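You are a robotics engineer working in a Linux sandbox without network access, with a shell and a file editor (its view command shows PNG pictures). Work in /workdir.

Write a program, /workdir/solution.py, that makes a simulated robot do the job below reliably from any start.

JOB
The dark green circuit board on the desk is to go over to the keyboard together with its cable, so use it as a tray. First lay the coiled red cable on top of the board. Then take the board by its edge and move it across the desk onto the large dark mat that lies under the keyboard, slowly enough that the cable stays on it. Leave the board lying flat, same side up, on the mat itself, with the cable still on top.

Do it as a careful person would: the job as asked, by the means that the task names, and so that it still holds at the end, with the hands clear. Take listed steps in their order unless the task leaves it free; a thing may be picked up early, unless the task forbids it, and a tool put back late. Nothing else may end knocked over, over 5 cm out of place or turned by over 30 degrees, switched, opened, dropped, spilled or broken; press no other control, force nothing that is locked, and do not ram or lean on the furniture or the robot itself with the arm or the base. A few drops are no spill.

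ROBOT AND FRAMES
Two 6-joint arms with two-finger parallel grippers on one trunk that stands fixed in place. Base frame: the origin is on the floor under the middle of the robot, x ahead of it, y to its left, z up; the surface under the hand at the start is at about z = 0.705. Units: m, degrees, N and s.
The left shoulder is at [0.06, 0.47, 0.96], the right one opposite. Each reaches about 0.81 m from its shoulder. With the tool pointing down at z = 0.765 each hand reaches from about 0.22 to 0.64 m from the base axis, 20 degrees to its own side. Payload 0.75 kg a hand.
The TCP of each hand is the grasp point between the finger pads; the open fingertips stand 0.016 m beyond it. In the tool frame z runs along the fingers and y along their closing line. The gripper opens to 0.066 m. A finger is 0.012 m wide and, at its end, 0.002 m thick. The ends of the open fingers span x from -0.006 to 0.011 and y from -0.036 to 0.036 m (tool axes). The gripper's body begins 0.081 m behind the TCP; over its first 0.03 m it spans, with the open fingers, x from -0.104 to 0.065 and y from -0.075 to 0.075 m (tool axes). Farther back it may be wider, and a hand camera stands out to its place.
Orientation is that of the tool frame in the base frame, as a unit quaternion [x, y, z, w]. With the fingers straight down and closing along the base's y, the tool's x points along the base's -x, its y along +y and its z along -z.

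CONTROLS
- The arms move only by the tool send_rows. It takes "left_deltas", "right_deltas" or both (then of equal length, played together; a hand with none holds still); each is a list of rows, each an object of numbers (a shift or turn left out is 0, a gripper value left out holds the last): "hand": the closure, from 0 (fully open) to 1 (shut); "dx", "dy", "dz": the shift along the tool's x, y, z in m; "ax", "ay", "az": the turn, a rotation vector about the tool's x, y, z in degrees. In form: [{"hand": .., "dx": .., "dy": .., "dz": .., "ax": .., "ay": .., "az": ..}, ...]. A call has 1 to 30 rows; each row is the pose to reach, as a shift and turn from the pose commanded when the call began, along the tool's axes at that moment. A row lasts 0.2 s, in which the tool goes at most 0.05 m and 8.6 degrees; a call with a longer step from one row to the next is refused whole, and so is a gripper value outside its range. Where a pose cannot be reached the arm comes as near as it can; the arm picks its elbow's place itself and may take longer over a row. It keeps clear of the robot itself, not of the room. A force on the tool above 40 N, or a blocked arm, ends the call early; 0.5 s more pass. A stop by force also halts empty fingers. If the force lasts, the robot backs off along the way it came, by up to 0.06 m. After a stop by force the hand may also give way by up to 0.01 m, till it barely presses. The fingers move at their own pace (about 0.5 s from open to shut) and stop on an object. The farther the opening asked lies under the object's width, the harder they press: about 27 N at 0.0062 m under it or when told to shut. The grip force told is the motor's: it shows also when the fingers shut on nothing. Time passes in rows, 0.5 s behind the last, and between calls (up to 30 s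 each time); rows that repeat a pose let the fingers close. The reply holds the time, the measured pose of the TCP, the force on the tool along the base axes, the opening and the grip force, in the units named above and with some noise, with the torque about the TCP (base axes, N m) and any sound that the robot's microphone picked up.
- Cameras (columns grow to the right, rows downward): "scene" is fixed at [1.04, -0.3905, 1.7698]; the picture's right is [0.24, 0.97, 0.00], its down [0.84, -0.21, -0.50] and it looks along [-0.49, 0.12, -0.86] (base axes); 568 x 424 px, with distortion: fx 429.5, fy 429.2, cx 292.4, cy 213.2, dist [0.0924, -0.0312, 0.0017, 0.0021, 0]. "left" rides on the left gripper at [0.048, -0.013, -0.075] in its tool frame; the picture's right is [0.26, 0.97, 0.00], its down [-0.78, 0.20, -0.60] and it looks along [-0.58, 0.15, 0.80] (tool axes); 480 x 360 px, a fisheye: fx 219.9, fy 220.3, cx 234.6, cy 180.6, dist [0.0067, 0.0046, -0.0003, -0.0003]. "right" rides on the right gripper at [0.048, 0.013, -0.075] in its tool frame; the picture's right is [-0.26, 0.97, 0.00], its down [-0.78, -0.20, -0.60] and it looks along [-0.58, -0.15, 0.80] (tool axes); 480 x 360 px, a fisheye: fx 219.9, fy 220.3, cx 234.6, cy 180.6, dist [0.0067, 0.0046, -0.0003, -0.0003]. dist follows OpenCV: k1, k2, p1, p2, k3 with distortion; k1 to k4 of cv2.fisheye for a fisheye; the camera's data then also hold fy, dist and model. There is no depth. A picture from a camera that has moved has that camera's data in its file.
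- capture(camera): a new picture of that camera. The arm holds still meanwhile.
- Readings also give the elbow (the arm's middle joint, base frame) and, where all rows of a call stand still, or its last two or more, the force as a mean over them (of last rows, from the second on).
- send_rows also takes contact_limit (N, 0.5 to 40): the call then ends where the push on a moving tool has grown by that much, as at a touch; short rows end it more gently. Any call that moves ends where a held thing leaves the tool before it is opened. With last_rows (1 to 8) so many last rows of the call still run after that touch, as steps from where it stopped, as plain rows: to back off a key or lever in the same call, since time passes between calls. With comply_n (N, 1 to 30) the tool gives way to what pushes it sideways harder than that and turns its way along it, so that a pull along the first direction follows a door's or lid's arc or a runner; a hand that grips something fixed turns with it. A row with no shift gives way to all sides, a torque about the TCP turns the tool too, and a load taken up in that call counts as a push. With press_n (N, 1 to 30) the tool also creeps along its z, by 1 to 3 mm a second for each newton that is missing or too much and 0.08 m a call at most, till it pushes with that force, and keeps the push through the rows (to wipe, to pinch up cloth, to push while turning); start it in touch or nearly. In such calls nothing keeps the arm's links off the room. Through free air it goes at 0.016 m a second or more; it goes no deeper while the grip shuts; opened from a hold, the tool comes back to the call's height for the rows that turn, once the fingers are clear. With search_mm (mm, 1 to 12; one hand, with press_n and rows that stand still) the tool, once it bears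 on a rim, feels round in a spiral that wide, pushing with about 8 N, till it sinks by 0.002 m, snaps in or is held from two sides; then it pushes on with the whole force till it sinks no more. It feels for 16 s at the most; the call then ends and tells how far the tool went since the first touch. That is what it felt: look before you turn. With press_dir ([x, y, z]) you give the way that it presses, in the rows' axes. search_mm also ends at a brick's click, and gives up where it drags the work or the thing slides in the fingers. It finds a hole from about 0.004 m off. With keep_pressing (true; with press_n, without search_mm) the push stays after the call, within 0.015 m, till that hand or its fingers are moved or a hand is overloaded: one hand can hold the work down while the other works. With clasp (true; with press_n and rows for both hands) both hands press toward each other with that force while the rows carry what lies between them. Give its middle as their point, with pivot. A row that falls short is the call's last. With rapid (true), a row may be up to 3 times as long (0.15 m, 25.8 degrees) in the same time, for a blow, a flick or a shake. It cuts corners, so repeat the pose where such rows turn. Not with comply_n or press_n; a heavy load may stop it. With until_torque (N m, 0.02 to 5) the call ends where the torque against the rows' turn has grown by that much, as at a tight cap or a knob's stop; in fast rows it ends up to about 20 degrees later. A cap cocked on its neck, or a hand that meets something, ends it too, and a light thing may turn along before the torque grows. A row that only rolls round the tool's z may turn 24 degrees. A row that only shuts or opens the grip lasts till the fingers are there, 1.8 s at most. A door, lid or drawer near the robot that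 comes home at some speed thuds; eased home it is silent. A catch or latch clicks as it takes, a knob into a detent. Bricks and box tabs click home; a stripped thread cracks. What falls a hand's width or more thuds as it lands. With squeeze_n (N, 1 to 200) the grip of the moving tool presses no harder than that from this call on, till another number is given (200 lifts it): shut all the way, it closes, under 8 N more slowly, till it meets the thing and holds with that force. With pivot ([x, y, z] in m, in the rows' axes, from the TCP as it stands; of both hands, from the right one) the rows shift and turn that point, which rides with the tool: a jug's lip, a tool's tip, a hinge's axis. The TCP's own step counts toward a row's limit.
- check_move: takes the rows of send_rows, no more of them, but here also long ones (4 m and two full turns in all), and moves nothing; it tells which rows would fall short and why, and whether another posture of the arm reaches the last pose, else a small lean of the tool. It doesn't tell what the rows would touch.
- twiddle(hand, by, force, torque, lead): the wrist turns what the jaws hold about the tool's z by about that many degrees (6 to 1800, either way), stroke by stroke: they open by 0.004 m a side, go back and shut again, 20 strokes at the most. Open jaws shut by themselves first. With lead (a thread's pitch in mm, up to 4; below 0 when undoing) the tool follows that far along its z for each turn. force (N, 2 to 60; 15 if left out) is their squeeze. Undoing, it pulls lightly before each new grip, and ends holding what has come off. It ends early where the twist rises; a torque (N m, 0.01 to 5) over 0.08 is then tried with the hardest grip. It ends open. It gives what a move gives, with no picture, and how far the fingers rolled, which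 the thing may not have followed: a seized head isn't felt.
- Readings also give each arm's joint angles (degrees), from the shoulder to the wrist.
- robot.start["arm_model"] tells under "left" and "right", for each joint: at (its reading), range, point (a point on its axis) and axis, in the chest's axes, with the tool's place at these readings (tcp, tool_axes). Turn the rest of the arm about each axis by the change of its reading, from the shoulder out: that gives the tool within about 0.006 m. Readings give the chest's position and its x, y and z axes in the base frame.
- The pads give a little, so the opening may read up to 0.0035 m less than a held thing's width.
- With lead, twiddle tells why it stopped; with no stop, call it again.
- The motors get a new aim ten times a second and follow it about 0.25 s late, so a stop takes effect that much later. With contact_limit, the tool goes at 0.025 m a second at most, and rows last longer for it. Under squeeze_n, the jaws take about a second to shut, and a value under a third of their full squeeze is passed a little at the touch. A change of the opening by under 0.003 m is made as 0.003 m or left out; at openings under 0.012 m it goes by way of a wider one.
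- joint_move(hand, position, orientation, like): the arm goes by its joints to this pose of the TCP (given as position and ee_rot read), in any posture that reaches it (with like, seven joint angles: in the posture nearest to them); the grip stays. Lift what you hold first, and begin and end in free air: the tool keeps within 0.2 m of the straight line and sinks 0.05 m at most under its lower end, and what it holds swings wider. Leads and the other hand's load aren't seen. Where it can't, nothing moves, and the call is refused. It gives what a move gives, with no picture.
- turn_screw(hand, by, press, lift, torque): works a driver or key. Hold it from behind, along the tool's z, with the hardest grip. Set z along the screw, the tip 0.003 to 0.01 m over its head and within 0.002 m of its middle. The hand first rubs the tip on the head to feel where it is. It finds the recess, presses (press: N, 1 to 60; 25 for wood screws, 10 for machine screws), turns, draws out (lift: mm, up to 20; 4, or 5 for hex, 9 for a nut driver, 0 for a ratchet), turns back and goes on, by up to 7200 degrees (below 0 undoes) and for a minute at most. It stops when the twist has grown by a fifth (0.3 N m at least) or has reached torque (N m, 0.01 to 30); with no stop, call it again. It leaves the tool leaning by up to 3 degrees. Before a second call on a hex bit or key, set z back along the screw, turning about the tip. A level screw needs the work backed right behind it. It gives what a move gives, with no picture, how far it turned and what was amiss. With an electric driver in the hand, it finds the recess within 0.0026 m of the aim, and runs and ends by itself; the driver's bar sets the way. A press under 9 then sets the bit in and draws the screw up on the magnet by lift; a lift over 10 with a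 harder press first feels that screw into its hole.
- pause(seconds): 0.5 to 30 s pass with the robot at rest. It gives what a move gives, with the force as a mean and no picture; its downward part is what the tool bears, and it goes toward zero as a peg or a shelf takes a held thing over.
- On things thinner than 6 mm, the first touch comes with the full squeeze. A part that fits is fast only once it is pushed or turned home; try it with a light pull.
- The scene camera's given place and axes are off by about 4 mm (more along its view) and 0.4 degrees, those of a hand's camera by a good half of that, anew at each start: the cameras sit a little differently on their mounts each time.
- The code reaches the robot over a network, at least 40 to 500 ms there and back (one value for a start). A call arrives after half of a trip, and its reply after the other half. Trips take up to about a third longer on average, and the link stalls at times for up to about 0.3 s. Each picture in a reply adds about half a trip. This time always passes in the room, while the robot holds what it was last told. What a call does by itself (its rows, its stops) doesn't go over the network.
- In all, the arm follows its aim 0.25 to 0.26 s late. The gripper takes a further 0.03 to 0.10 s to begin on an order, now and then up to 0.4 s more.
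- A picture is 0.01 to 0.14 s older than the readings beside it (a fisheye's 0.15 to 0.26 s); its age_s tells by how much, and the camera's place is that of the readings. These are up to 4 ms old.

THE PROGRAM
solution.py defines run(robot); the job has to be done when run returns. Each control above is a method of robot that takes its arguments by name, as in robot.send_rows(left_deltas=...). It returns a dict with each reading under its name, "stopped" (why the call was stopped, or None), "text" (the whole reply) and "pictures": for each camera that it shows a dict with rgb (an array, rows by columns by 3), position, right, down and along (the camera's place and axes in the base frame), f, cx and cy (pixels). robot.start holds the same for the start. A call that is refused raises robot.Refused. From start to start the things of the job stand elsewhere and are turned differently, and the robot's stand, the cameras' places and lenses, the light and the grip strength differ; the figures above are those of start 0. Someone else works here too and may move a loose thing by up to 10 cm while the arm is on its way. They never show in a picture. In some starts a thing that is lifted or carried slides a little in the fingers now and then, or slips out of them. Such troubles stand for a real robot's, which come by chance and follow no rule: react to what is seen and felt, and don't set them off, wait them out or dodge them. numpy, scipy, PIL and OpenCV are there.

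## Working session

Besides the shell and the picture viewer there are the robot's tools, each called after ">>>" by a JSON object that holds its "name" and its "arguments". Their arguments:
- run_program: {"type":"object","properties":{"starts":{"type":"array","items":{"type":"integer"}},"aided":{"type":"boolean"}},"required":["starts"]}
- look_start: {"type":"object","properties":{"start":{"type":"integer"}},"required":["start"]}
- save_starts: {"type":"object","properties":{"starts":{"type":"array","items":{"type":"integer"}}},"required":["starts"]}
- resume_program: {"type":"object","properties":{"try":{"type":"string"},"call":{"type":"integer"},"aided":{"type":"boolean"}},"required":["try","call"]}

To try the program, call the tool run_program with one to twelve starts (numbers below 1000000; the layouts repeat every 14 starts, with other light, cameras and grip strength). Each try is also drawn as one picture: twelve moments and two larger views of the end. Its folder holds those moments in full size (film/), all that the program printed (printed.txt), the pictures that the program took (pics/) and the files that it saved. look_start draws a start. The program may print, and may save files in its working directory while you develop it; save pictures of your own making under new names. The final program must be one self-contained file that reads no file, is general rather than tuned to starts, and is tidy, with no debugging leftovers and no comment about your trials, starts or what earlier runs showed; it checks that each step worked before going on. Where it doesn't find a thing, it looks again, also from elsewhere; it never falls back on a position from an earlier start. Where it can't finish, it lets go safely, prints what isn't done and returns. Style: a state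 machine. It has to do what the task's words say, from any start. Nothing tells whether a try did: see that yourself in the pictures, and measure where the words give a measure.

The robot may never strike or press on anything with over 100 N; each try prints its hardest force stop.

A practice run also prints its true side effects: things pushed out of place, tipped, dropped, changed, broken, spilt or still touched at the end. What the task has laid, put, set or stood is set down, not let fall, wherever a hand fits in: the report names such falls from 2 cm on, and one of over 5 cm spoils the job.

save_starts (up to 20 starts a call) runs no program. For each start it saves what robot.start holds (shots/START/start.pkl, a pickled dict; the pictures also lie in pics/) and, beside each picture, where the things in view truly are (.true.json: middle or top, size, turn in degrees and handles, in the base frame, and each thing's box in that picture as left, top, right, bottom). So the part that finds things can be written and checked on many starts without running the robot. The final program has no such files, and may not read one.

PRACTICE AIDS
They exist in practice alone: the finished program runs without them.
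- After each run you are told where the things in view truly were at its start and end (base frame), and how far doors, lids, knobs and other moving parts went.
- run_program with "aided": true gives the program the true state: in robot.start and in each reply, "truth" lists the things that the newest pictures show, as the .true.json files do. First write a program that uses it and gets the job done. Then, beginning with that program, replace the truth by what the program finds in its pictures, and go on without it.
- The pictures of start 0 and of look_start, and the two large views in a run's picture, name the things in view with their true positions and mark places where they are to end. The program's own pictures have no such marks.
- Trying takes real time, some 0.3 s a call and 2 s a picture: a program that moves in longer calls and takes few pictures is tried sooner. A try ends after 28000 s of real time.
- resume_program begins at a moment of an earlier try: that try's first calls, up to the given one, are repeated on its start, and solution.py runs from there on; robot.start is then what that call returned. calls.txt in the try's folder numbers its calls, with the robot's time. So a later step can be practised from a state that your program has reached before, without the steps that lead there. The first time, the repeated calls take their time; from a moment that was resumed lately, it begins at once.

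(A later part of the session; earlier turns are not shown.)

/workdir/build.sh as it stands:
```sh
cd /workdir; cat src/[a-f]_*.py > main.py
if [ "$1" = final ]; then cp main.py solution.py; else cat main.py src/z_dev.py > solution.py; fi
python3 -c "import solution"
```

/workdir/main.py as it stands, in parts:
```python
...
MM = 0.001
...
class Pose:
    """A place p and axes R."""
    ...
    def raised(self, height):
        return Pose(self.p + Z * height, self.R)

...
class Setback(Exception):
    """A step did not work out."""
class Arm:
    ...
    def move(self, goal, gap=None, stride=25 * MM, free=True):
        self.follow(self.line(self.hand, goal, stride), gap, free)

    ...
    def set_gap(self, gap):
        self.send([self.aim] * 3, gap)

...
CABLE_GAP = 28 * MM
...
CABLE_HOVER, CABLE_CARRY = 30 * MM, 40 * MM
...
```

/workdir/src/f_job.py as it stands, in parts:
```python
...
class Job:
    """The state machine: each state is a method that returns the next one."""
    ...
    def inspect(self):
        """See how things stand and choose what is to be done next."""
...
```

View /workdir/runs/016_start33/film.png

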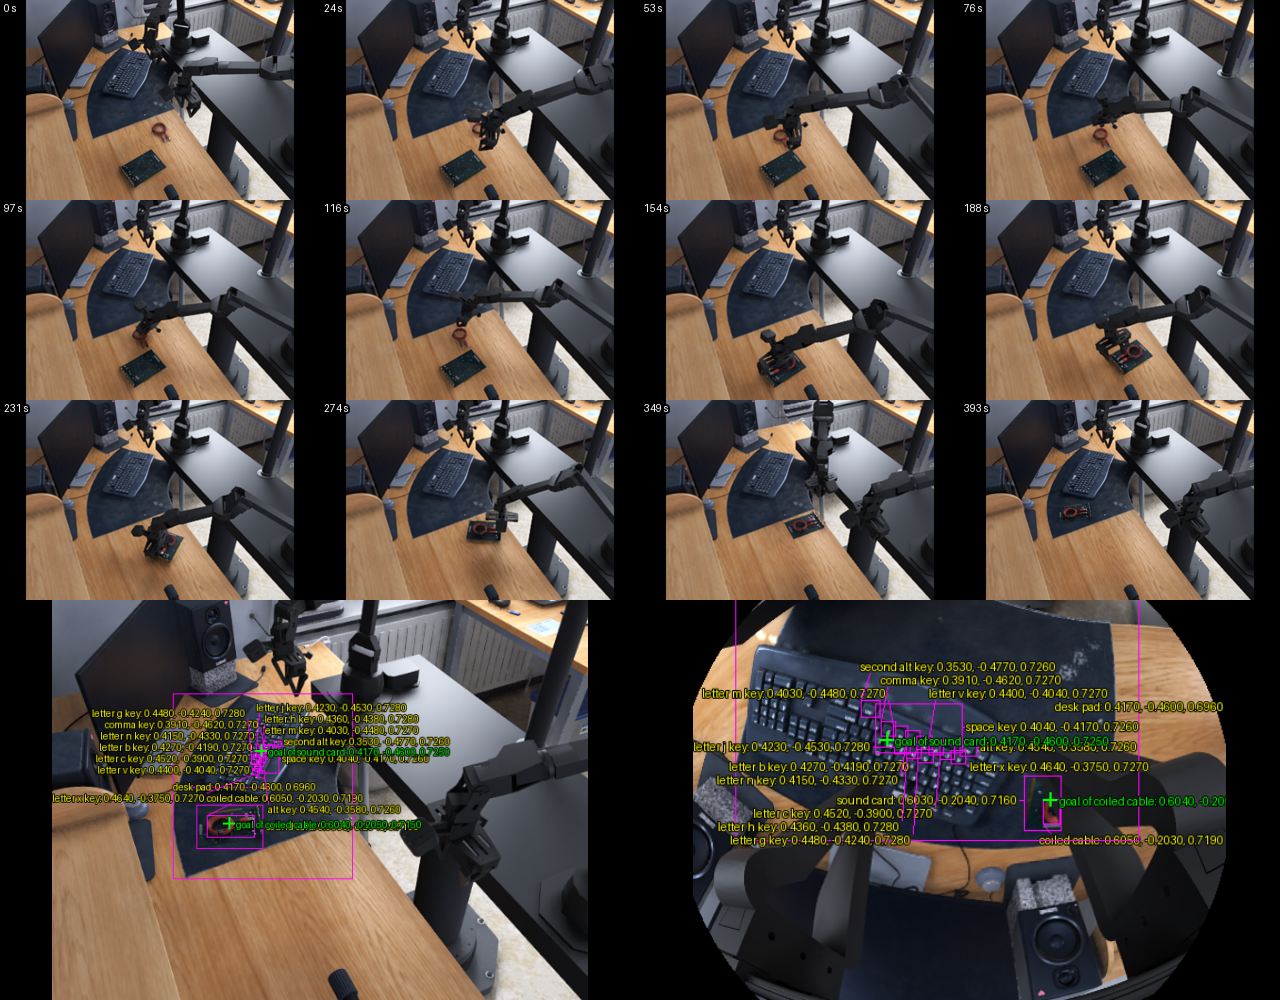

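>>> {"name": "run_program", "arguments": {"starts": [28,29,30,31,32,34,39]}}

```text
start 28: the program ran to its end; ended at 230 s after 109 calls; force stops 0; side effects: none; picture: runs/017_start28/film.png
truly, at the start (base frame, m): coiled cable middle [0.401, 0.077, 0.712], turned -142.0 degrees; sound card middle [0.429, 0.242, 0.714], turned -76.0 degrees; desk pad middle [0.417, -0.41, 0.696], turned -90.0 degrees; control key middle [0.486, -0.269, 0.726], slid to -0.0 (shut 0.0, open 0.004); function key middle [0.47, -0.289, 0.726], slid to -0.0 (shut 0.0, open 0.004); alt key middle [0.454, -0.307, 0.726], slid to -0.0 (shut 0.0, open 0.004); shift key middle [0.496, -0.287, 0.727], slid to -0.0 (shut 0.0, open 0.004); letter z key middle [0.476, -0.311, 0.727], slid to -0.0 (shut 0.0, open 0.004); letter x key middle [0.464, -0.325, 0.727], slid to -0.0 (shut 0.0, open 0.004); letter c key middle [0.452, -0.34, 0.727], slid to -0.0 (shut 0.0, open 0.004); caps lock key middle [0.514, -0.296, 0.728], slid to -0.0 (shut 0.0, open 0.004); letter a key middle [0.497, -0.316, 0.728], slid to -0.0 (shut 0.0, open 0.004); space key middle [0.404, -0.367, 0.726], slid to -0.0 (shut 0.0, open 0.004); letter v key middle [0.44, -0.354, 0.727], slid to -0.0 (shut 0.0, open 0.004); letter s key middle [0.485, -0.33, 0.728], slid to -0.0 (shut 0.0, open 0.004); letter d key middle [0.473, -0.345, 0.728], slid to -0.0 (shut 0.0, open 0.004)
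truly, at the end (base frame, m): coiled cable middle [0.411, -0.128, 0.719], turned 178.0 degrees; sound card middle [0.42, -0.134, 0.716], turned -90.0 degrees; desk pad middle [0.417, -0.41, 0.696], turned -90.0 degrees; second alt key middle [0.353, -0.427, 0.726], slid to -0.0 (shut 0.0, open 0.004); comma key middle [0.391, -0.412, 0.727], slid to -0.0 (shut 0.0, open 0.004); space key middle [0.404, -0.367, 0.726], slid to -0.0 (shut 0.0, open 0.004); dot key middle [0.378, -0.427, 0.727], slid to -0.0 (shut 0.0, open 0.004); letter m key middle [0.403, -0.398, 0.727], slid to -0.0 (shut 0.0, open 0.004); slash key middle [0.366, -0.441, 0.727], slid to -0.0 (shut 0.0, open 0.004); menu key middle [0.338, -0.445, 0.726], slid to -0.0 (shut 0.0, open 0.004); letter n key middle [0.415, -0.383, 0.727], slid to -0.0 (shut 0.0, open 0.004); letter l key middle [0.399, -0.432, 0.728], slid to -0.0 (shut 0.0, open 0.004); letter k key middle [0.411, -0.417, 0.728], slid to -0.0 (shut 0.0, open 0.004); semicolon key middle [0.387, -0.446, 0.728], slid to -0.0 (shut 0.0, open 0.004); letter b key middle [0.427, -0.369, 0.727], slid to -0.0 (shut 0.0, open 0.004); letter j key middle [0.424, -0.403, 0.728], slid to -0.0 (shut 0.0, open 0.004)
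truly, parts that move: control key slides from 0 (shut) to 4 (open) mm: -0 at the start, -0 to -0 on the way, -0 at the end; function key slides from 0 (shut) to 4 (open) mm: -0 at the start, -0 to -0 on the way, -0 at the end; alt key slides from 0 (shut) to 4 (open) mm: -0 at the start, -0 to -0 on the way, -0 at the end; shift key slides from 0 (shut) to 4 (open) mm: -0 at the start, -0 to -0 on the way, -0 at the end; letter z key slides from 0 (shut) to 4 (open) mm: -0 at the start, -0 to -0 on the way, -0 at the end; letter x key slides from 0 (shut) to 4 (open) mm: -0 at the start, -0 to -0 on the way, -0 at the end; letter c key slides from 0 (shut) to 4 (open) mm: -0 at the start, -0 to -0 on the way, -0 at the end; caps lock key slides from 0 (shut) to 4 (open) mm: -0 at the start, -0 to -0 on the way, -0 at the end
Done: the board lies on the mat with the cable on top.
end board (422.1 -127.5 705.5 yaw -90.0 tilt 0.1) margins 25 23

start 29: the program ran to its end; ended at 204 s after 103 calls; force stops 0; side effects: none; picture: runs/017_start29/film.png
truly, at the start (base frame, m): coiled cable middle [0.42, 0.055, 0.712], turned -90.0 degrees; sound card middle [0.403, 0.235, 0.714], turned 135.0 degrees; desk pad middle [0.417, -0.41, 0.696], turned -90.0 degrees; control key middle [0.486, -0.269, 0.726], slid to -0.0 (shut 0.0, open 0.004); function key middle [0.469, -0.289, 0.726], slid to -0.0 (shut 0.0, open 0.004); shift key middle [0.496, -0.287, 0.727], slid to -0.0 (shut 0.0, open 0.004); alt key middle [0.454, -0.308, 0.726], slid to -0.0 (shut 0.0, open 0.004); letter z key middle [0.476, -0.311, 0.727], slid to -0.0 (shut 0.0, open 0.004); caps lock key middle [0.514, -0.296, 0.728], slid to -0.0 (shut 0.0, open 0.004);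 letter x key middle [0.464, -0.325, 0.727], slid to -0.0 (shut 0.0, open 0.004); letter a key middle [0.497, -0.316, 0.728], slid to -0.0 (shut 0.0, open 0.004); tab key middle [0.53, -0.306, 0.729], slid to -0.0 (shut 0.0, open 0.004); letter s key middle [0.485, -0.33, 0.728], slid to -0.0 (shut 0.0, open 0.004); letter c key middle [0.452, -0.34, 0.727], slid to -0.0 (shut 0.0, open 0.004); letter q key middle [0.515, -0.324, 0.729], slid to -0.0 (shut 0.0, open 0.004); letter d key middle [0.472, -0.345, 0.728], slid to -0.0 (shut 0.0, open 0.004)
truly, at the end (base frame, m): coiled cable middle [0.591, -0.164, 0.719], turned -27.0 degrees; sound card middle [0.585, -0.161, 0.716], turned 61.0 degrees; desk pad middle [0.417, -0.41, 0.696], turned -90.0 degrees; space key middle [0.404, -0.367, 0.726], slid to -0.0 (shut 0.0, open 0.004); second alt key middle [0.353, -0.427, 0.726], slid to -0.0 (shut 0.0, open 0.004); comma key middle [0.391, -0.412, 0.727], slid to -0.0 (shut 0.0, open 0.004); letter m key middle [0.403, -0.398, 0.727], slid to -0.0 (shut 0.0, open 0.004); dot key middle [0.378, -0.427, 0.727], slid to -0.0 (shut 0.0, open 0.004); letter n key middle [0.415, -0.383, 0.727], slid to -0.0 (shut 0.0, open 0.004); slash key middle [0.366, -0.441, 0.727], slid to -0.0 (shut 0.0, open 0.004); letter b key middle [0.427, -0.369, 0.727], slid to -0.0 (shut 0.0, open 0.004); menu key middle [0.338, -0.446, 0.726], slid to -0.0 (shut 0.0, open 0.004); letter k key middle [0.411, -0.417, 0.728], slid to -0.0 (shut 0.0, open 0.004); letter l key middle [0.399, -0.432, 0.728], slid to -0.0 (shut 0.0, open 0.004); letter j key middle [0.423, -0.403, 0.728], slid to -0.0 (shut 0.0, open 0.004); semicolon key middle [0.387, -0.446, 0.728], slid to -0.0 (shut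 0.0, open 0.004)
truly, parts that move: control key slides from 0 (shut) to 4 (open) mm: -0 at the start, -0 to -0 on the way, -0 at the end; function key slides from 0 (shut) to 4 (open) mm: -0 at the start, -0 to -0 on the way, -0 at the end; shift key slides from 0 (shut) to 4 (open) mm: -0 at the start, -0 to -0 on the way, -0 at the end; alt key slides from 0 (shut) to 4 (open) mm: -0 at the start, -0 to -0 on the way, -0 at the end; letter z key slides from 0 (shut) to 4 (open) mm: -0 at the start, -0 to -0 on the way, -0 at the end; caps lock key slides from 0 (shut) to 4 (open) mm: -0 at the start, -0 to -0 on the way, -0 at the end; letter x key slides from 0 (shut) to 4 (open) mm: -0 at the start, -0 to -0 on the way, -0 at the end; letter a key slides from 0 (shut) to 4 (open) mm: -0 at the start, -0 to -0 on the way, -0 at the end
Done: the board lies on the mat with the cable on top.
end board (586.6 -164.6 705.2 yaw 60.2 tilt 0.2) margins 26 27

start 30: the program ran to its end; ended at 240 s after 126 calls; force stops 0; side effects: none; picture: runs/017_start30/film.png
truly, at the start (base frame, m): coiled cable middle [0.437, 0.118, 0.712], turned -67.0 degrees; sound card middle [0.491, 0.32, 0.714], turned -113.0 degrees; desk pad middle [0.417, -0.36, 0.696], turned -90.0 degrees; control key middle [0.486, -0.219, 0.726], slid to -0.0 (shut 0.0, open 0.004); function key middle [0.47, -0.239, 0.726], slid to -0.0 (shut 0.0, open 0.004); alt key middle [0.454, -0.257, 0.726], slid to -0.0 (shut 0.0, open 0.004); shift key middle [0.496, -0.237, 0.727], slid to -0.0 (shut 0.0, open 0.004); letter z key middle [0.476, -0.261, 0.727], slid to -0.0 (shut 0.0, open 0.004); letter x key middle [0.464, -0.275, 0.727], slid to -0.0 (shut 0.0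, open 0.004); letter c key middle [0.452, -0.29, 0.727], slid to -0.0 (shut 0.0, open 0.004); space key middle [0.404, -0.317, 0.726], slid to -0.0 (shut 0.0, open 0.004); caps lock key middle [0.514, -0.246, 0.728], slid to -0.0 (shut 0.0, open 0.004); letter v key middle [0.44, -0.304, 0.727], slid to -0.0 (shut 0.0, open 0.004); letter a key middle [0.497, -0.266, 0.728], slid to -0.0 (shut 0.0, open 0.004); letter s key middle [0.485, -0.28, 0.728], slid to -0.0 (shut 0.0, open 0.004); letter b key middle [0.427, -0.319, 0.727], slid to -0.0 (shut 0.0, open 0.004)
truly, at the end (base frame, m): coiled cable middle [0.592, -0.113, 0.719], turned -20.0 degrees; sound card middle [0.589, -0.11, 0.716], turned 61.0 degrees; desk pad middle [0.417, -0.36, 0.696], turned -90.0 degrees; second alt key middle [0.353, -0.377, 0.726], slid to -0.0 (shut 0.0, open 0.004); menu key middle [0.338, -0.395, 0.726], slid to -0.0 (shut 0.0, open 0.004); slash key middle [0.366, -0.391, 0.727], slid to -0.0 (shut 0.0, open 0.004); dot key middle [0.378, -0.377, 0.727], slid to -0.0 (shut 0.0, open 0.004); comma key middle [0.391, -0.362, 0.727], slid to -0.0 (shut 0.0, open 0.004); second shift key middle [0.343, -0.419, 0.727], slid to -0.0 (shut 0.0, open 0.004); second control key middle [0.321, -0.415, 0.726], slid to -0.0 (shut 0.0, open 0.004); semicolon key middle [0.387, -0.396, 0.728], slid to -0.0 (shut 0.0, open 0.004); quote key middle [0.375, -0.411, 0.728], slid to -0.0 (shut 0.0, open 0.004); letter l key middle [0.399, -0.382, 0.728], slid to -0.0 (shut 0.0, open 0.004); letter m key middle [0.403, -0.348, 0.727], slid to -0.0 (shut 0.0, open 0.004); enter key middle [0.355, -0.434, 0.728], slid to -0.0 (shut 0.0, open 0.004); letter k key middle [0.411, -0.367, 0.728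], slid to -0.0 (shut 0.0, open 0.004)
truly, parts that move: control key slides from 0 (shut) to 4 (open) mm: -0 at the start, -0 to -0 on the way, -0 at the end; function key slides from 0 (shut) to 4 (open) mm: -0 at the start, -0 to -0 on the way, -0 at the end; alt key slides from 0 (shut) to 4 (open) mm: -0 at the start, -0 to -0 on the way, -0 at the end; shift key slides from 0 (shut) to 4 (open) mm: -0 at the start, -0 to -0 on the way, -0 at the end; letter z key slides from 0 (shut) to 4 (open) mm: -0 at the start, -0 to -0 on the way, -0 at the end; letter x key slides from 0 (shut) to 4 (open) mm: -0 at the start, -0 to -0 on the way, -0 at the end; letter c key slides from 0 (shut) to 4 (open) mm: -0 at the start, -0 to -0 on the way, -0 at the end; space key slides from 0 (shut) to 4 (open) mm: -0 at the start, -0 to -0 on the way, -0 at the end
move_board: the board is slipping from the fingers
move_board: the board is slipping from the fingers
Done: the board lies on the mat with the cable on top.
end board (597.2 -114.1 707.0 yaw 60.9 tilt 0.3) margins 26 31

start 31: the program ran to its end; ended at 112 s after 62 calls; force stops 0; side effects: none; picture: runs/017_start31/film.png
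truly, at the start (base frame, m): coiled cable middle [0.381, 0.166, 0.712], turned 11.0 degrees; sound card middle [0.478, 0.342, 0.714], turned 77.0 degrees; desk pad middle [0.367, -0.31, 0.696], turned -90.0 degrees; control key middle [0.436, -0.169, 0.726], slid to -0.0 (shut 0.0, open 0.004); function key middle [0.42, -0.189, 0.726], slid to -0.0 (shut 0.0, open 0.004); alt key middle [0.404, -0.207, 0.726], slid to -0.0 (shut 0.0, open 0.004); shift key middle [0.446, -0.187, 0.727], slid to -0.0 (shut 0.0, open 0.004); letter z key middle [0.426, -0.211, 0.727], slid to -0.0 (shut 0.0, open 0.004); letter x key middle [0.414, -0.225, 0.727], slid to -0.0 (shut 0.0, open 0.004); letter c key middle [0.402, -0.24, 0.727], slid to -0.0 (shut 0.0, open 0.004); caps lock key middle [0.464, -0.196, 0.728], slid to -0.0 (shut 0.0, open 0.004); letter a key middle [0.447, -0.216, 0.728], slid to -0.0 (shut 0.0, open 0.004); letter v key middle [0.39, -0.254, 0.727], slid to -0.0 (shut 0.0, open 0.004); space key middle [0.354, -0.267, 0.726], slid to -0.0 (shut 0.0, open 0.004); letter s key middle [0.435, -0.23, 0.728], slid to -0.0 (shut 0.0, open 0.004); letter d key middle [0.423, -0.245, 0.728], slid to -0.0 (shut 0.0, open 0.004)
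truly, at the end (base frame, m): coiled cable middle [0.425, -0.036, 0.718], turned 2.0 degrees; sound card middle [0.413, -0.032, 0.716], turned 88.0 degrees; desk pad middle [0.367, -0.31, 0.696], turned -90.0 degrees; open bracket key middle [0.342, -0.369, 0.729], slid to -0.0 (shut 0.0, open 0.004); letter p key middle [0.354, -0.355, 0.729], slid to -0.0 (shut 0.0, open 0.004); minus key middle [0.363, -0.374, 0.73], slid to -0.0 (shut 0.0, open 0.004); equals key middle [0.351, -0.389, 0.73], slid to -0.0 (shut 0.0, open 0.004); quote key middle [0.325, -0.361, 0.728], slid to -0.0 (shut 0.0, open 0.004); close bracket key middle [0.33, -0.384, 0.729], slid to -0.0 (shut 0.0, open 0.004); semicolon key middle [0.337, -0.346, 0.728], slid to -0.0 (shut 0.0, open 0.004); zero key middle [0.375, -0.36, 0.73], slid to -0.0 (shut 0.0, open 0.004); letter o key middle [0.367, -0.34, 0.729], slid to -0.0 (shut 0.0, open 0.004); letter l key middle [0.349, -0.332, 0.728], slid to -0.0 (shut 0.0, open 0.004); slash key middle [0.316, -0.341, 0.727], slid to -0.0 (shut 0.0, open 0.004); function nine key middle [0.379, -0.388, 0.731], slid to -0.0 (shut 0.0, open 0.004); function ten key middle [0.367, -0.403, 0.731], slid to -0.0 (shut 0.0, open 0.004)
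truly, parts that move: control key slides from 0 (shut) to 4 (open) mm: -0 at the start, -0 to -0 on the way, -0 at the end; function key slides from 0 (shut) to 4 (open) mm: -0 at the start, -0 to -0 on the way, -0 at the end; alt key slides from 0 (shut) to 4 (open) mm: -0 at the start, -0 to -0 on the way, -0 at the end; shift key slides from 0 (shut) to 4 (open) mm: -0 at the start, -0 to -0 on the way, -0 at the end; letter z key slides from 0 (shut) to 4 (open) mm: -0 at the start, -0 to -0 on the way, -0 at the end; letter x key slides from 0 (shut) to 4 (open) mm: -0 at the start, -0 to -0 on the way, -0 at the end; letter c key slides from 0 (shut) to 4 (open) mm: -0 at the start, -0 to -0 on the way, -0 at the end; caps lock key slides from 0 (shut) to 4 (open) mm: -0 at the start, -0 to -0 on the way, -0 at the end
Done: the board lies on the mat with the cable on top.
end board (413.6 -21.8 708.0 yaw 89.3 tilt 0.1) margins 25 28

start 32: the program ran to its end; ended at 188 s after 101 calls; force stops 0; side effects: none; picture: runs/017_start32/film.png
truly, at the start (base frame, m): coiled cable middle [0.417, 0.083, 0.712], turned -18.0 degrees; sound card middle [0.537, 0.245, 0.714], turned 178.0 degrees; desk pad middle [0.417, -0.41, 0.696], turned -90.0 degrees; control key middle [0.486, -0.269, 0.726], slid to -0.0 (shut 0.0, open 0.004); function key middle [0.469, -0.289, 0.726], slid to -0.0 (shut 0.0, open 0.004); shift key middle [0.496, -0.287, 0.727], slid to -0.0 (shut 0.0, open 0.004); alt key middle [0.454, -0.308, 0.726], slid to -0.0 (shut 0.0, open 0.004); letter z key middle [0.476, -0.311, 0.727], slid to -0.0 (shut 0.0, open 0.004); caps lock key middle [0.514, -0.296, 0.728], slid to -0.0 (shut 0.0, open 0.004);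 letter x key middle [0.464, -0.325, 0.727], slid to -0.0 (shut 0.0, open 0.004); letter a key middle [0.497, -0.316, 0.728], slid to -0.0 (shut 0.0, open 0.004); tab key middle [0.53, -0.306, 0.729], slid to -0.0 (shut 0.0, open 0.004); letter s key middle [0.485, -0.33, 0.728], slid to -0.0 (shut 0.0, open 0.004); letter c key middle [0.452, -0.34, 0.727], slid to -0.0 (shut 0.0, open 0.004); letter q key middle [0.515, -0.324, 0.729], slid to -0.0 (shut 0.0, open 0.004); letter d key middle [0.472, -0.345, 0.728], slid to -0.0 (shut 0.0, open 0.004)
truly, at the end (base frame, m): coiled cable middle [0.434, -0.13, 0.72], turned 10.0 degrees; sound card middle [0.427, -0.129, 0.716], turned 91.0 degrees; desk pad middle [0.417, -0.41, 0.696], turned -90.0 degrees; space key middle [0.404, -0.367, 0.726], slid to -0.0 (shut 0.0, open 0.004); letter m key middle [0.403, -0.398, 0.727], slid to -0.0 (shut 0.0, open 0.004); comma key middle [0.391, -0.412, 0.727], slid to -0.0 (shut 0.0, open 0.004); second alt key middle [0.353, -0.427, 0.726], slid to -0.0 (shut 0.0, open 0.004); letter n key middle [0.415, -0.383, 0.727], slid to -0.0 (shut 0.0, open 0.004); dot key middle [0.378, -0.427, 0.727], slid to -0.0 (shut 0.0, open 0.004); letter b key middle [0.427, -0.369, 0.727], slid to -0.0 (shut 0.0, open 0.004); slash key middle [0.366, -0.441, 0.727], slid to -0.0 (shut 0.0, open 0.004); letter k key middle [0.411, -0.417, 0.728], slid to -0.0 (shut 0.0, open 0.004); letter j key middle [0.423, -0.403, 0.728], slid to -0.0 (shut 0.0, open 0.004); letter l key middle [0.399, -0.432, 0.728], slid to -0.0 (shut 0.0, open 0.004); menu key middle [0.338, -0.446, 0.726], slid to -0.0 (shut 0.0, open 0.004); letter h key middle [0.436, -0.388, 0.728], slid to -0.0 (shut 0.0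, open 0.004)
truly, parts that move: control key slides from 0 (shut) to 4 (open) mm: -0 at the start, -0 to -0 on the way, -0 at the end; function key slides from 0 (shut) to 4 (open) mm: -0 at the start, -0 to -0 on the way, -0 at the end; shift key slides from 0 (shut) to 4 (open) mm: -0 at the start, -0 to -0 on the way, -0 at the end; alt key slides from 0 (shut) to 4 (open) mm: -0 at the start, -0 to -0 on the way, -0 at the end; letter z key slides from 0 (shut) to 4 (open) mm: -0 at the start, -0 to -0 on the way, -0 at the end; caps lock key slides from 0 (shut) to 4 (open) mm: -0 at the start, -0 to -0 on the way, -0 at the end; letter x key slides from 0 (shut) to 4 (open) mm: -0 at the start, -0 to -0 on the way, -0 at the end; letter a key slides from 0 (shut) to 4 (open) mm: -0 at the start, -0 to -0 on the way, -0 at the end
Done: the board lies on the mat with the cable on top.
end board (432.5 -134.1 708.7 yaw 89.8 tilt 0.4) margins 28 26

start 34: the program ran to its end; ended at 191 s after 101 calls; force stops 0; side effects: none; picture: runs/017_start34/film.png
truly, at the start (base frame, m): coiled cable middle [0.434, 0.062, 0.712], turned -54.0 degrees; sound card middle [0.61, 0.217, 0.714], turned 5.0 degrees; desk pad middle [0.417, -0.41, 0.696], turned -90.0 degrees; control key middle [0.486, -0.269, 0.726], slid to -0.0 (shut 0.0, open 0.004); function key middle [0.469, -0.289, 0.726], slid to -0.0 (shut 0.0, open 0.004); shift key middle [0.496, -0.287, 0.727], slid to -0.0 (shut 0.0, open 0.004); alt key middle [0.454, -0.308, 0.726], slid to -0.0 (shut 0.0, open 0.004); letter z key middle [0.476, -0.311, 0.727], slid to -0.0 (shut 0.0, open 0.004); caps lock key middle [0.514, -0.296, 0.728], slid to -0.0 (shut 0.0, open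 0.004); letter x key middle [0.464, -0.325, 0.727], slid to -0.0 (shut 0.0, open 0.004); letter a key middle [0.497, -0.316, 0.728], slid to -0.0 (shut 0.0, open 0.004); letter c key middle [0.452, -0.34, 0.727], slid to -0.0 (shut 0.0, open 0.004); letter s key middle [0.485, -0.33, 0.728], slid to -0.0 (shut 0.0, open 0.004); tab key middle [0.53, -0.306, 0.729], slid to -0.0 (shut 0.0, open 0.004); letter q key middle [0.515, -0.324, 0.729], slid to -0.0 (shut 0.0, open 0.004); letter d key middle [0.472, -0.345, 0.728], slid to -0.0 (shut 0.0, open 0.004)
truly, at the end (base frame, m): coiled cable middle [0.604, -0.165, 0.719], turned -22.0 degrees; sound card middle [0.591, -0.165, 0.716], turned 61.0 degrees; desk pad middle [0.417, -0.41, 0.696], turned -90.0 degrees; space key middle [0.404, -0.367, 0.726], slid to -0.0 (shut 0.0, open 0.004); second alt key middle [0.353, -0.427, 0.726], slid to -0.0 (shut 0.0, open 0.004); comma key middle [0.391, -0.412, 0.727], slid to -0.0 (shut 0.0, open 0.004); letter m key middle [0.403, -0.398, 0.727], slid to -0.0 (shut 0.0, open 0.004); dot key middle [0.378, -0.427, 0.727], slid to -0.0 (shut 0.0, open 0.004); letter n key middle [0.415, -0.383, 0.727], slid to -0.0 (shut 0.0, open 0.004); slash key middle [0.366, -0.441, 0.727], slid to -0.0 (shut 0.0, open 0.004); menu key middle [0.338, -0.446, 0.726], slid to -0.0 (shut 0.0, open 0.004); letter k key middle [0.411, -0.417, 0.728], slid to -0.0 (shut 0.0, open 0.004); letter b key middle [0.427, -0.369, 0.727], slid to -0.0 (shut 0.0, open 0.004); letter l key middle [0.399, -0.432, 0.728], slid to -0.0 (shut 0.0, open 0.004); letter j key middle [0.423, -0.403, 0.728], slid to -0.0 (shut 0.0, open 0.004); semicolon key middle [0.387, -0.446, 0.728], slid to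 -0.0 (shut 0.0, open 0.004)
truly, parts that move: control key slides from 0 (shut) to 4 (open) mm: -0 at the start, -0 to -0 on the way, -0 at the end; function key slides from 0 (shut) to 4 (open) mm: -0 at the start, -0 to -0 on the way, -0 at the end; shift key slides from 0 (shut) to 4 (open) mm: -0 at the start, -0 to -0 on the way, -0 at the end; alt key slides from 0 (shut) to 4 (open) mm: -0 at the start, -0 to -0 on the way, -0 at the end; letter z key slides from 0 (shut) to 4 (open) mm: -0 at the start, -0 to -0 on the way, -0 at the end; caps lock key slides from 0 (shut) to 4 (open) mm: -0 at the start, -0 to -0 on the way, -0 at the end; letter x key slides from 0 (shut) to 4 (open) mm: -0 at the start, -0 to -0 on the way, -0 at the end; letter a key slides from 0 (shut) to 4 (open) mm: -0 at the start, -0 to -0 on the way, -0 at the end
Done: the board lies on the mat with the cable on top.
end board (593.3 -164.3 708.8 yaw 60.2 tilt 0.2) margins 30 28

start 39: the program ran to its end; ended at 191 s after 103 calls; force stops 0; side effects: none; picture: runs/017_start39/film.png
truly, at the start (base frame, m): coiled cable middle [0.525, 0.135, 0.712], turned -12.0 degrees; sound card middle [0.468, 0.312, 0.714], turned 11.0 degrees; desk pad middle [0.517, -0.36, 0.696], turned -90.0 degrees; alt key middle [0.554, -0.258, 0.726], slid to -0.0 (shut 0.0, open 0.004); function key middle [0.57, -0.239, 0.726], slid to -0.0 (shut 0.0, open 0.004); control key middle [0.586, -0.219, 0.726], slid to -0.0 (shut 0.0, open 0.004); space key middle [0.504, -0.317, 0.726], slid to -0.0 (shut 0.0, open 0.004); letter x key middle [0.564, -0.275, 0.727], slid to -0.0 (shut 0.0, open 0.004); letter z key middle [0.576, -0.261, 0.727], slid to -0.0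 (shut 0.0, open 0.004); letter c key middle [0.552, -0.29, 0.727], slid to -0.0 (shut 0.0, open 0.004); letter v key middle [0.54, -0.304, 0.727], slid to -0.0 (shut 0.0, open 0.004); shift key middle [0.596, -0.237, 0.727], slid to -0.0 (shut 0.0, open 0.004); letter b key middle [0.527, -0.319, 0.727], slid to -0.0 (shut 0.0, open 0.004); letter n key middle [0.515, -0.333, 0.727], slid to -0.0 (shut 0.0, open 0.004); letter m key middle [0.503, -0.348, 0.727], slid to -0.0 (shut 0.0, open 0.004); second alt key middle [0.453, -0.377, 0.726], slid to -0.0 (shut 0.0, open 0.004)
truly, at the end (base frame, m): coiled cable middle [0.522, -0.081, 0.718], turned 4.0 degrees; sound card middle [0.51, -0.081, 0.716], turned 90.0 degrees; desk pad middle [0.517, -0.36, 0.696], turned -90.0 degrees; second control key middle [0.421, -0.416, 0.726], slid to -0.0 (shut 0.0, open 0.004); back arrow key middle [0.402, -0.438, 0.726], slid to -0.0 (shut 0.0, open 0.004); down arrow key middle [0.39, -0.453, 0.726], slid to -0.0 (shut 0.0, open 0.004); menu key middle [0.438, -0.396, 0.726], slid to -0.0 (shut 0.0, open 0.004); forward arrow key middle [0.378, -0.467, 0.726], slid to -0.0 (shut 0.0, open 0.004); second alt key middle [0.453, -0.377, 0.726], slid to -0.0 (shut 0.0, open 0.004); second shift key middle [0.443, -0.419, 0.727], slid to -0.0 (shut 0.0, open 0.004); up arrow key middle [0.404, -0.465, 0.727], slid to -0.0 (shut 0.0, open 0.004); keypad zero key middle [0.356, -0.493, 0.726], slid to -0.0 (shut 0.0, open 0.004); slash key middle [0.466, -0.391, 0.727], slid to -0.0 (shut 0.0, open 0.004); enter key middle [0.455, -0.435, 0.728], slid to -0.0 (shut 0.0, open 0.004); keypad one key middle [0.376, -0.498, 0.727], slid to -0.0 (shut 0.0, open 0.004); dot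 key middle [0.478, -0.377, 0.727], slid to -0.0 (shut 0.0, open 0.004)
truly, parts that move: alt key slides from 0 (shut) to 4 (open) mm: -0 at the start, -0 to -0 on the way, -0 at the end; function key slides from 0 (shut) to 4 (open) mm: -0 at the start, -0 to -0 on the way, -0 at the end; control key slides from 0 (shut) to 4 (open) mm: -0 at the start, -0 to -0 on the way, -0 at the end; space key slides from 0 (shut) to 4 (open) mm: -0 at the start, -0 to -0 on the way, -0 at the end; letter x key slides from 0 (shut) to 4 (open) mm: -0 at the start, -0 to -0 on the way, -0 at the end; letter z key slides from 0 (shut) to 4 (open) mm: -0 at the start, -0 to -0 on the way, -0 at the end; letter c key slides from 0 (shut) to 4 (open) mm: -0 at the start, -0 to -0 on the way, -0 at the end; letter v key slides from 0 (shut) to 4 (open) mm: -0 at the start, -0 to -0 on the way, -0 at the end
Done: the board lies on the mat with the cable on top.
end board (519.5 -86.5 706.9 yaw 90.1 tilt 0.1) margins 20 28
```

```bash
cd /workdir && cat >> src/z_dev.py <<'EOF'

_lay = Job.lay_cable
def _forced(self):
    if not hasattr(self, '_dropped'):
        self._dropped = True
        k = int(round(self.robot.start['truth'][0]['centre'][0] * 1000)) if False else None
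        y0 = [t for t in self.robot.start['truth'] if t['name'] == 'sound card'][0]['yaw']
        spots = {-76: (55, 0), 135: (0, 70), -113: (-50, 60), 77: (0, -80), 178: (0, 42), 5: (-70, -30)}
        x, y = spots[min(spots, key=lambda s: abs(s - y0))]
        seat = Pose((x * MM, y * MM, 0.0), self.seat.R)
        self.arm.move((self.board * seat * self.grip).raised(CABLE_CARRY), stride=15 * MM)
        self.arm.set_gap(CABLE_GAP); self.arm.set_gap(0.0)
        raise Setback('forced drop at %d %d' % (x, y))
    return _lay(self)
_forced.__name__ = 'lay_cable'
Job.lay_cable = _forced
_mv = Job.move_board
def _once(self):
    _mv(self); self.inspect(); return self.finish
_once.__name__ = 'move_board'
Job.move_board = _once
EOF
sh build.sh
```

```text
(no output)
```

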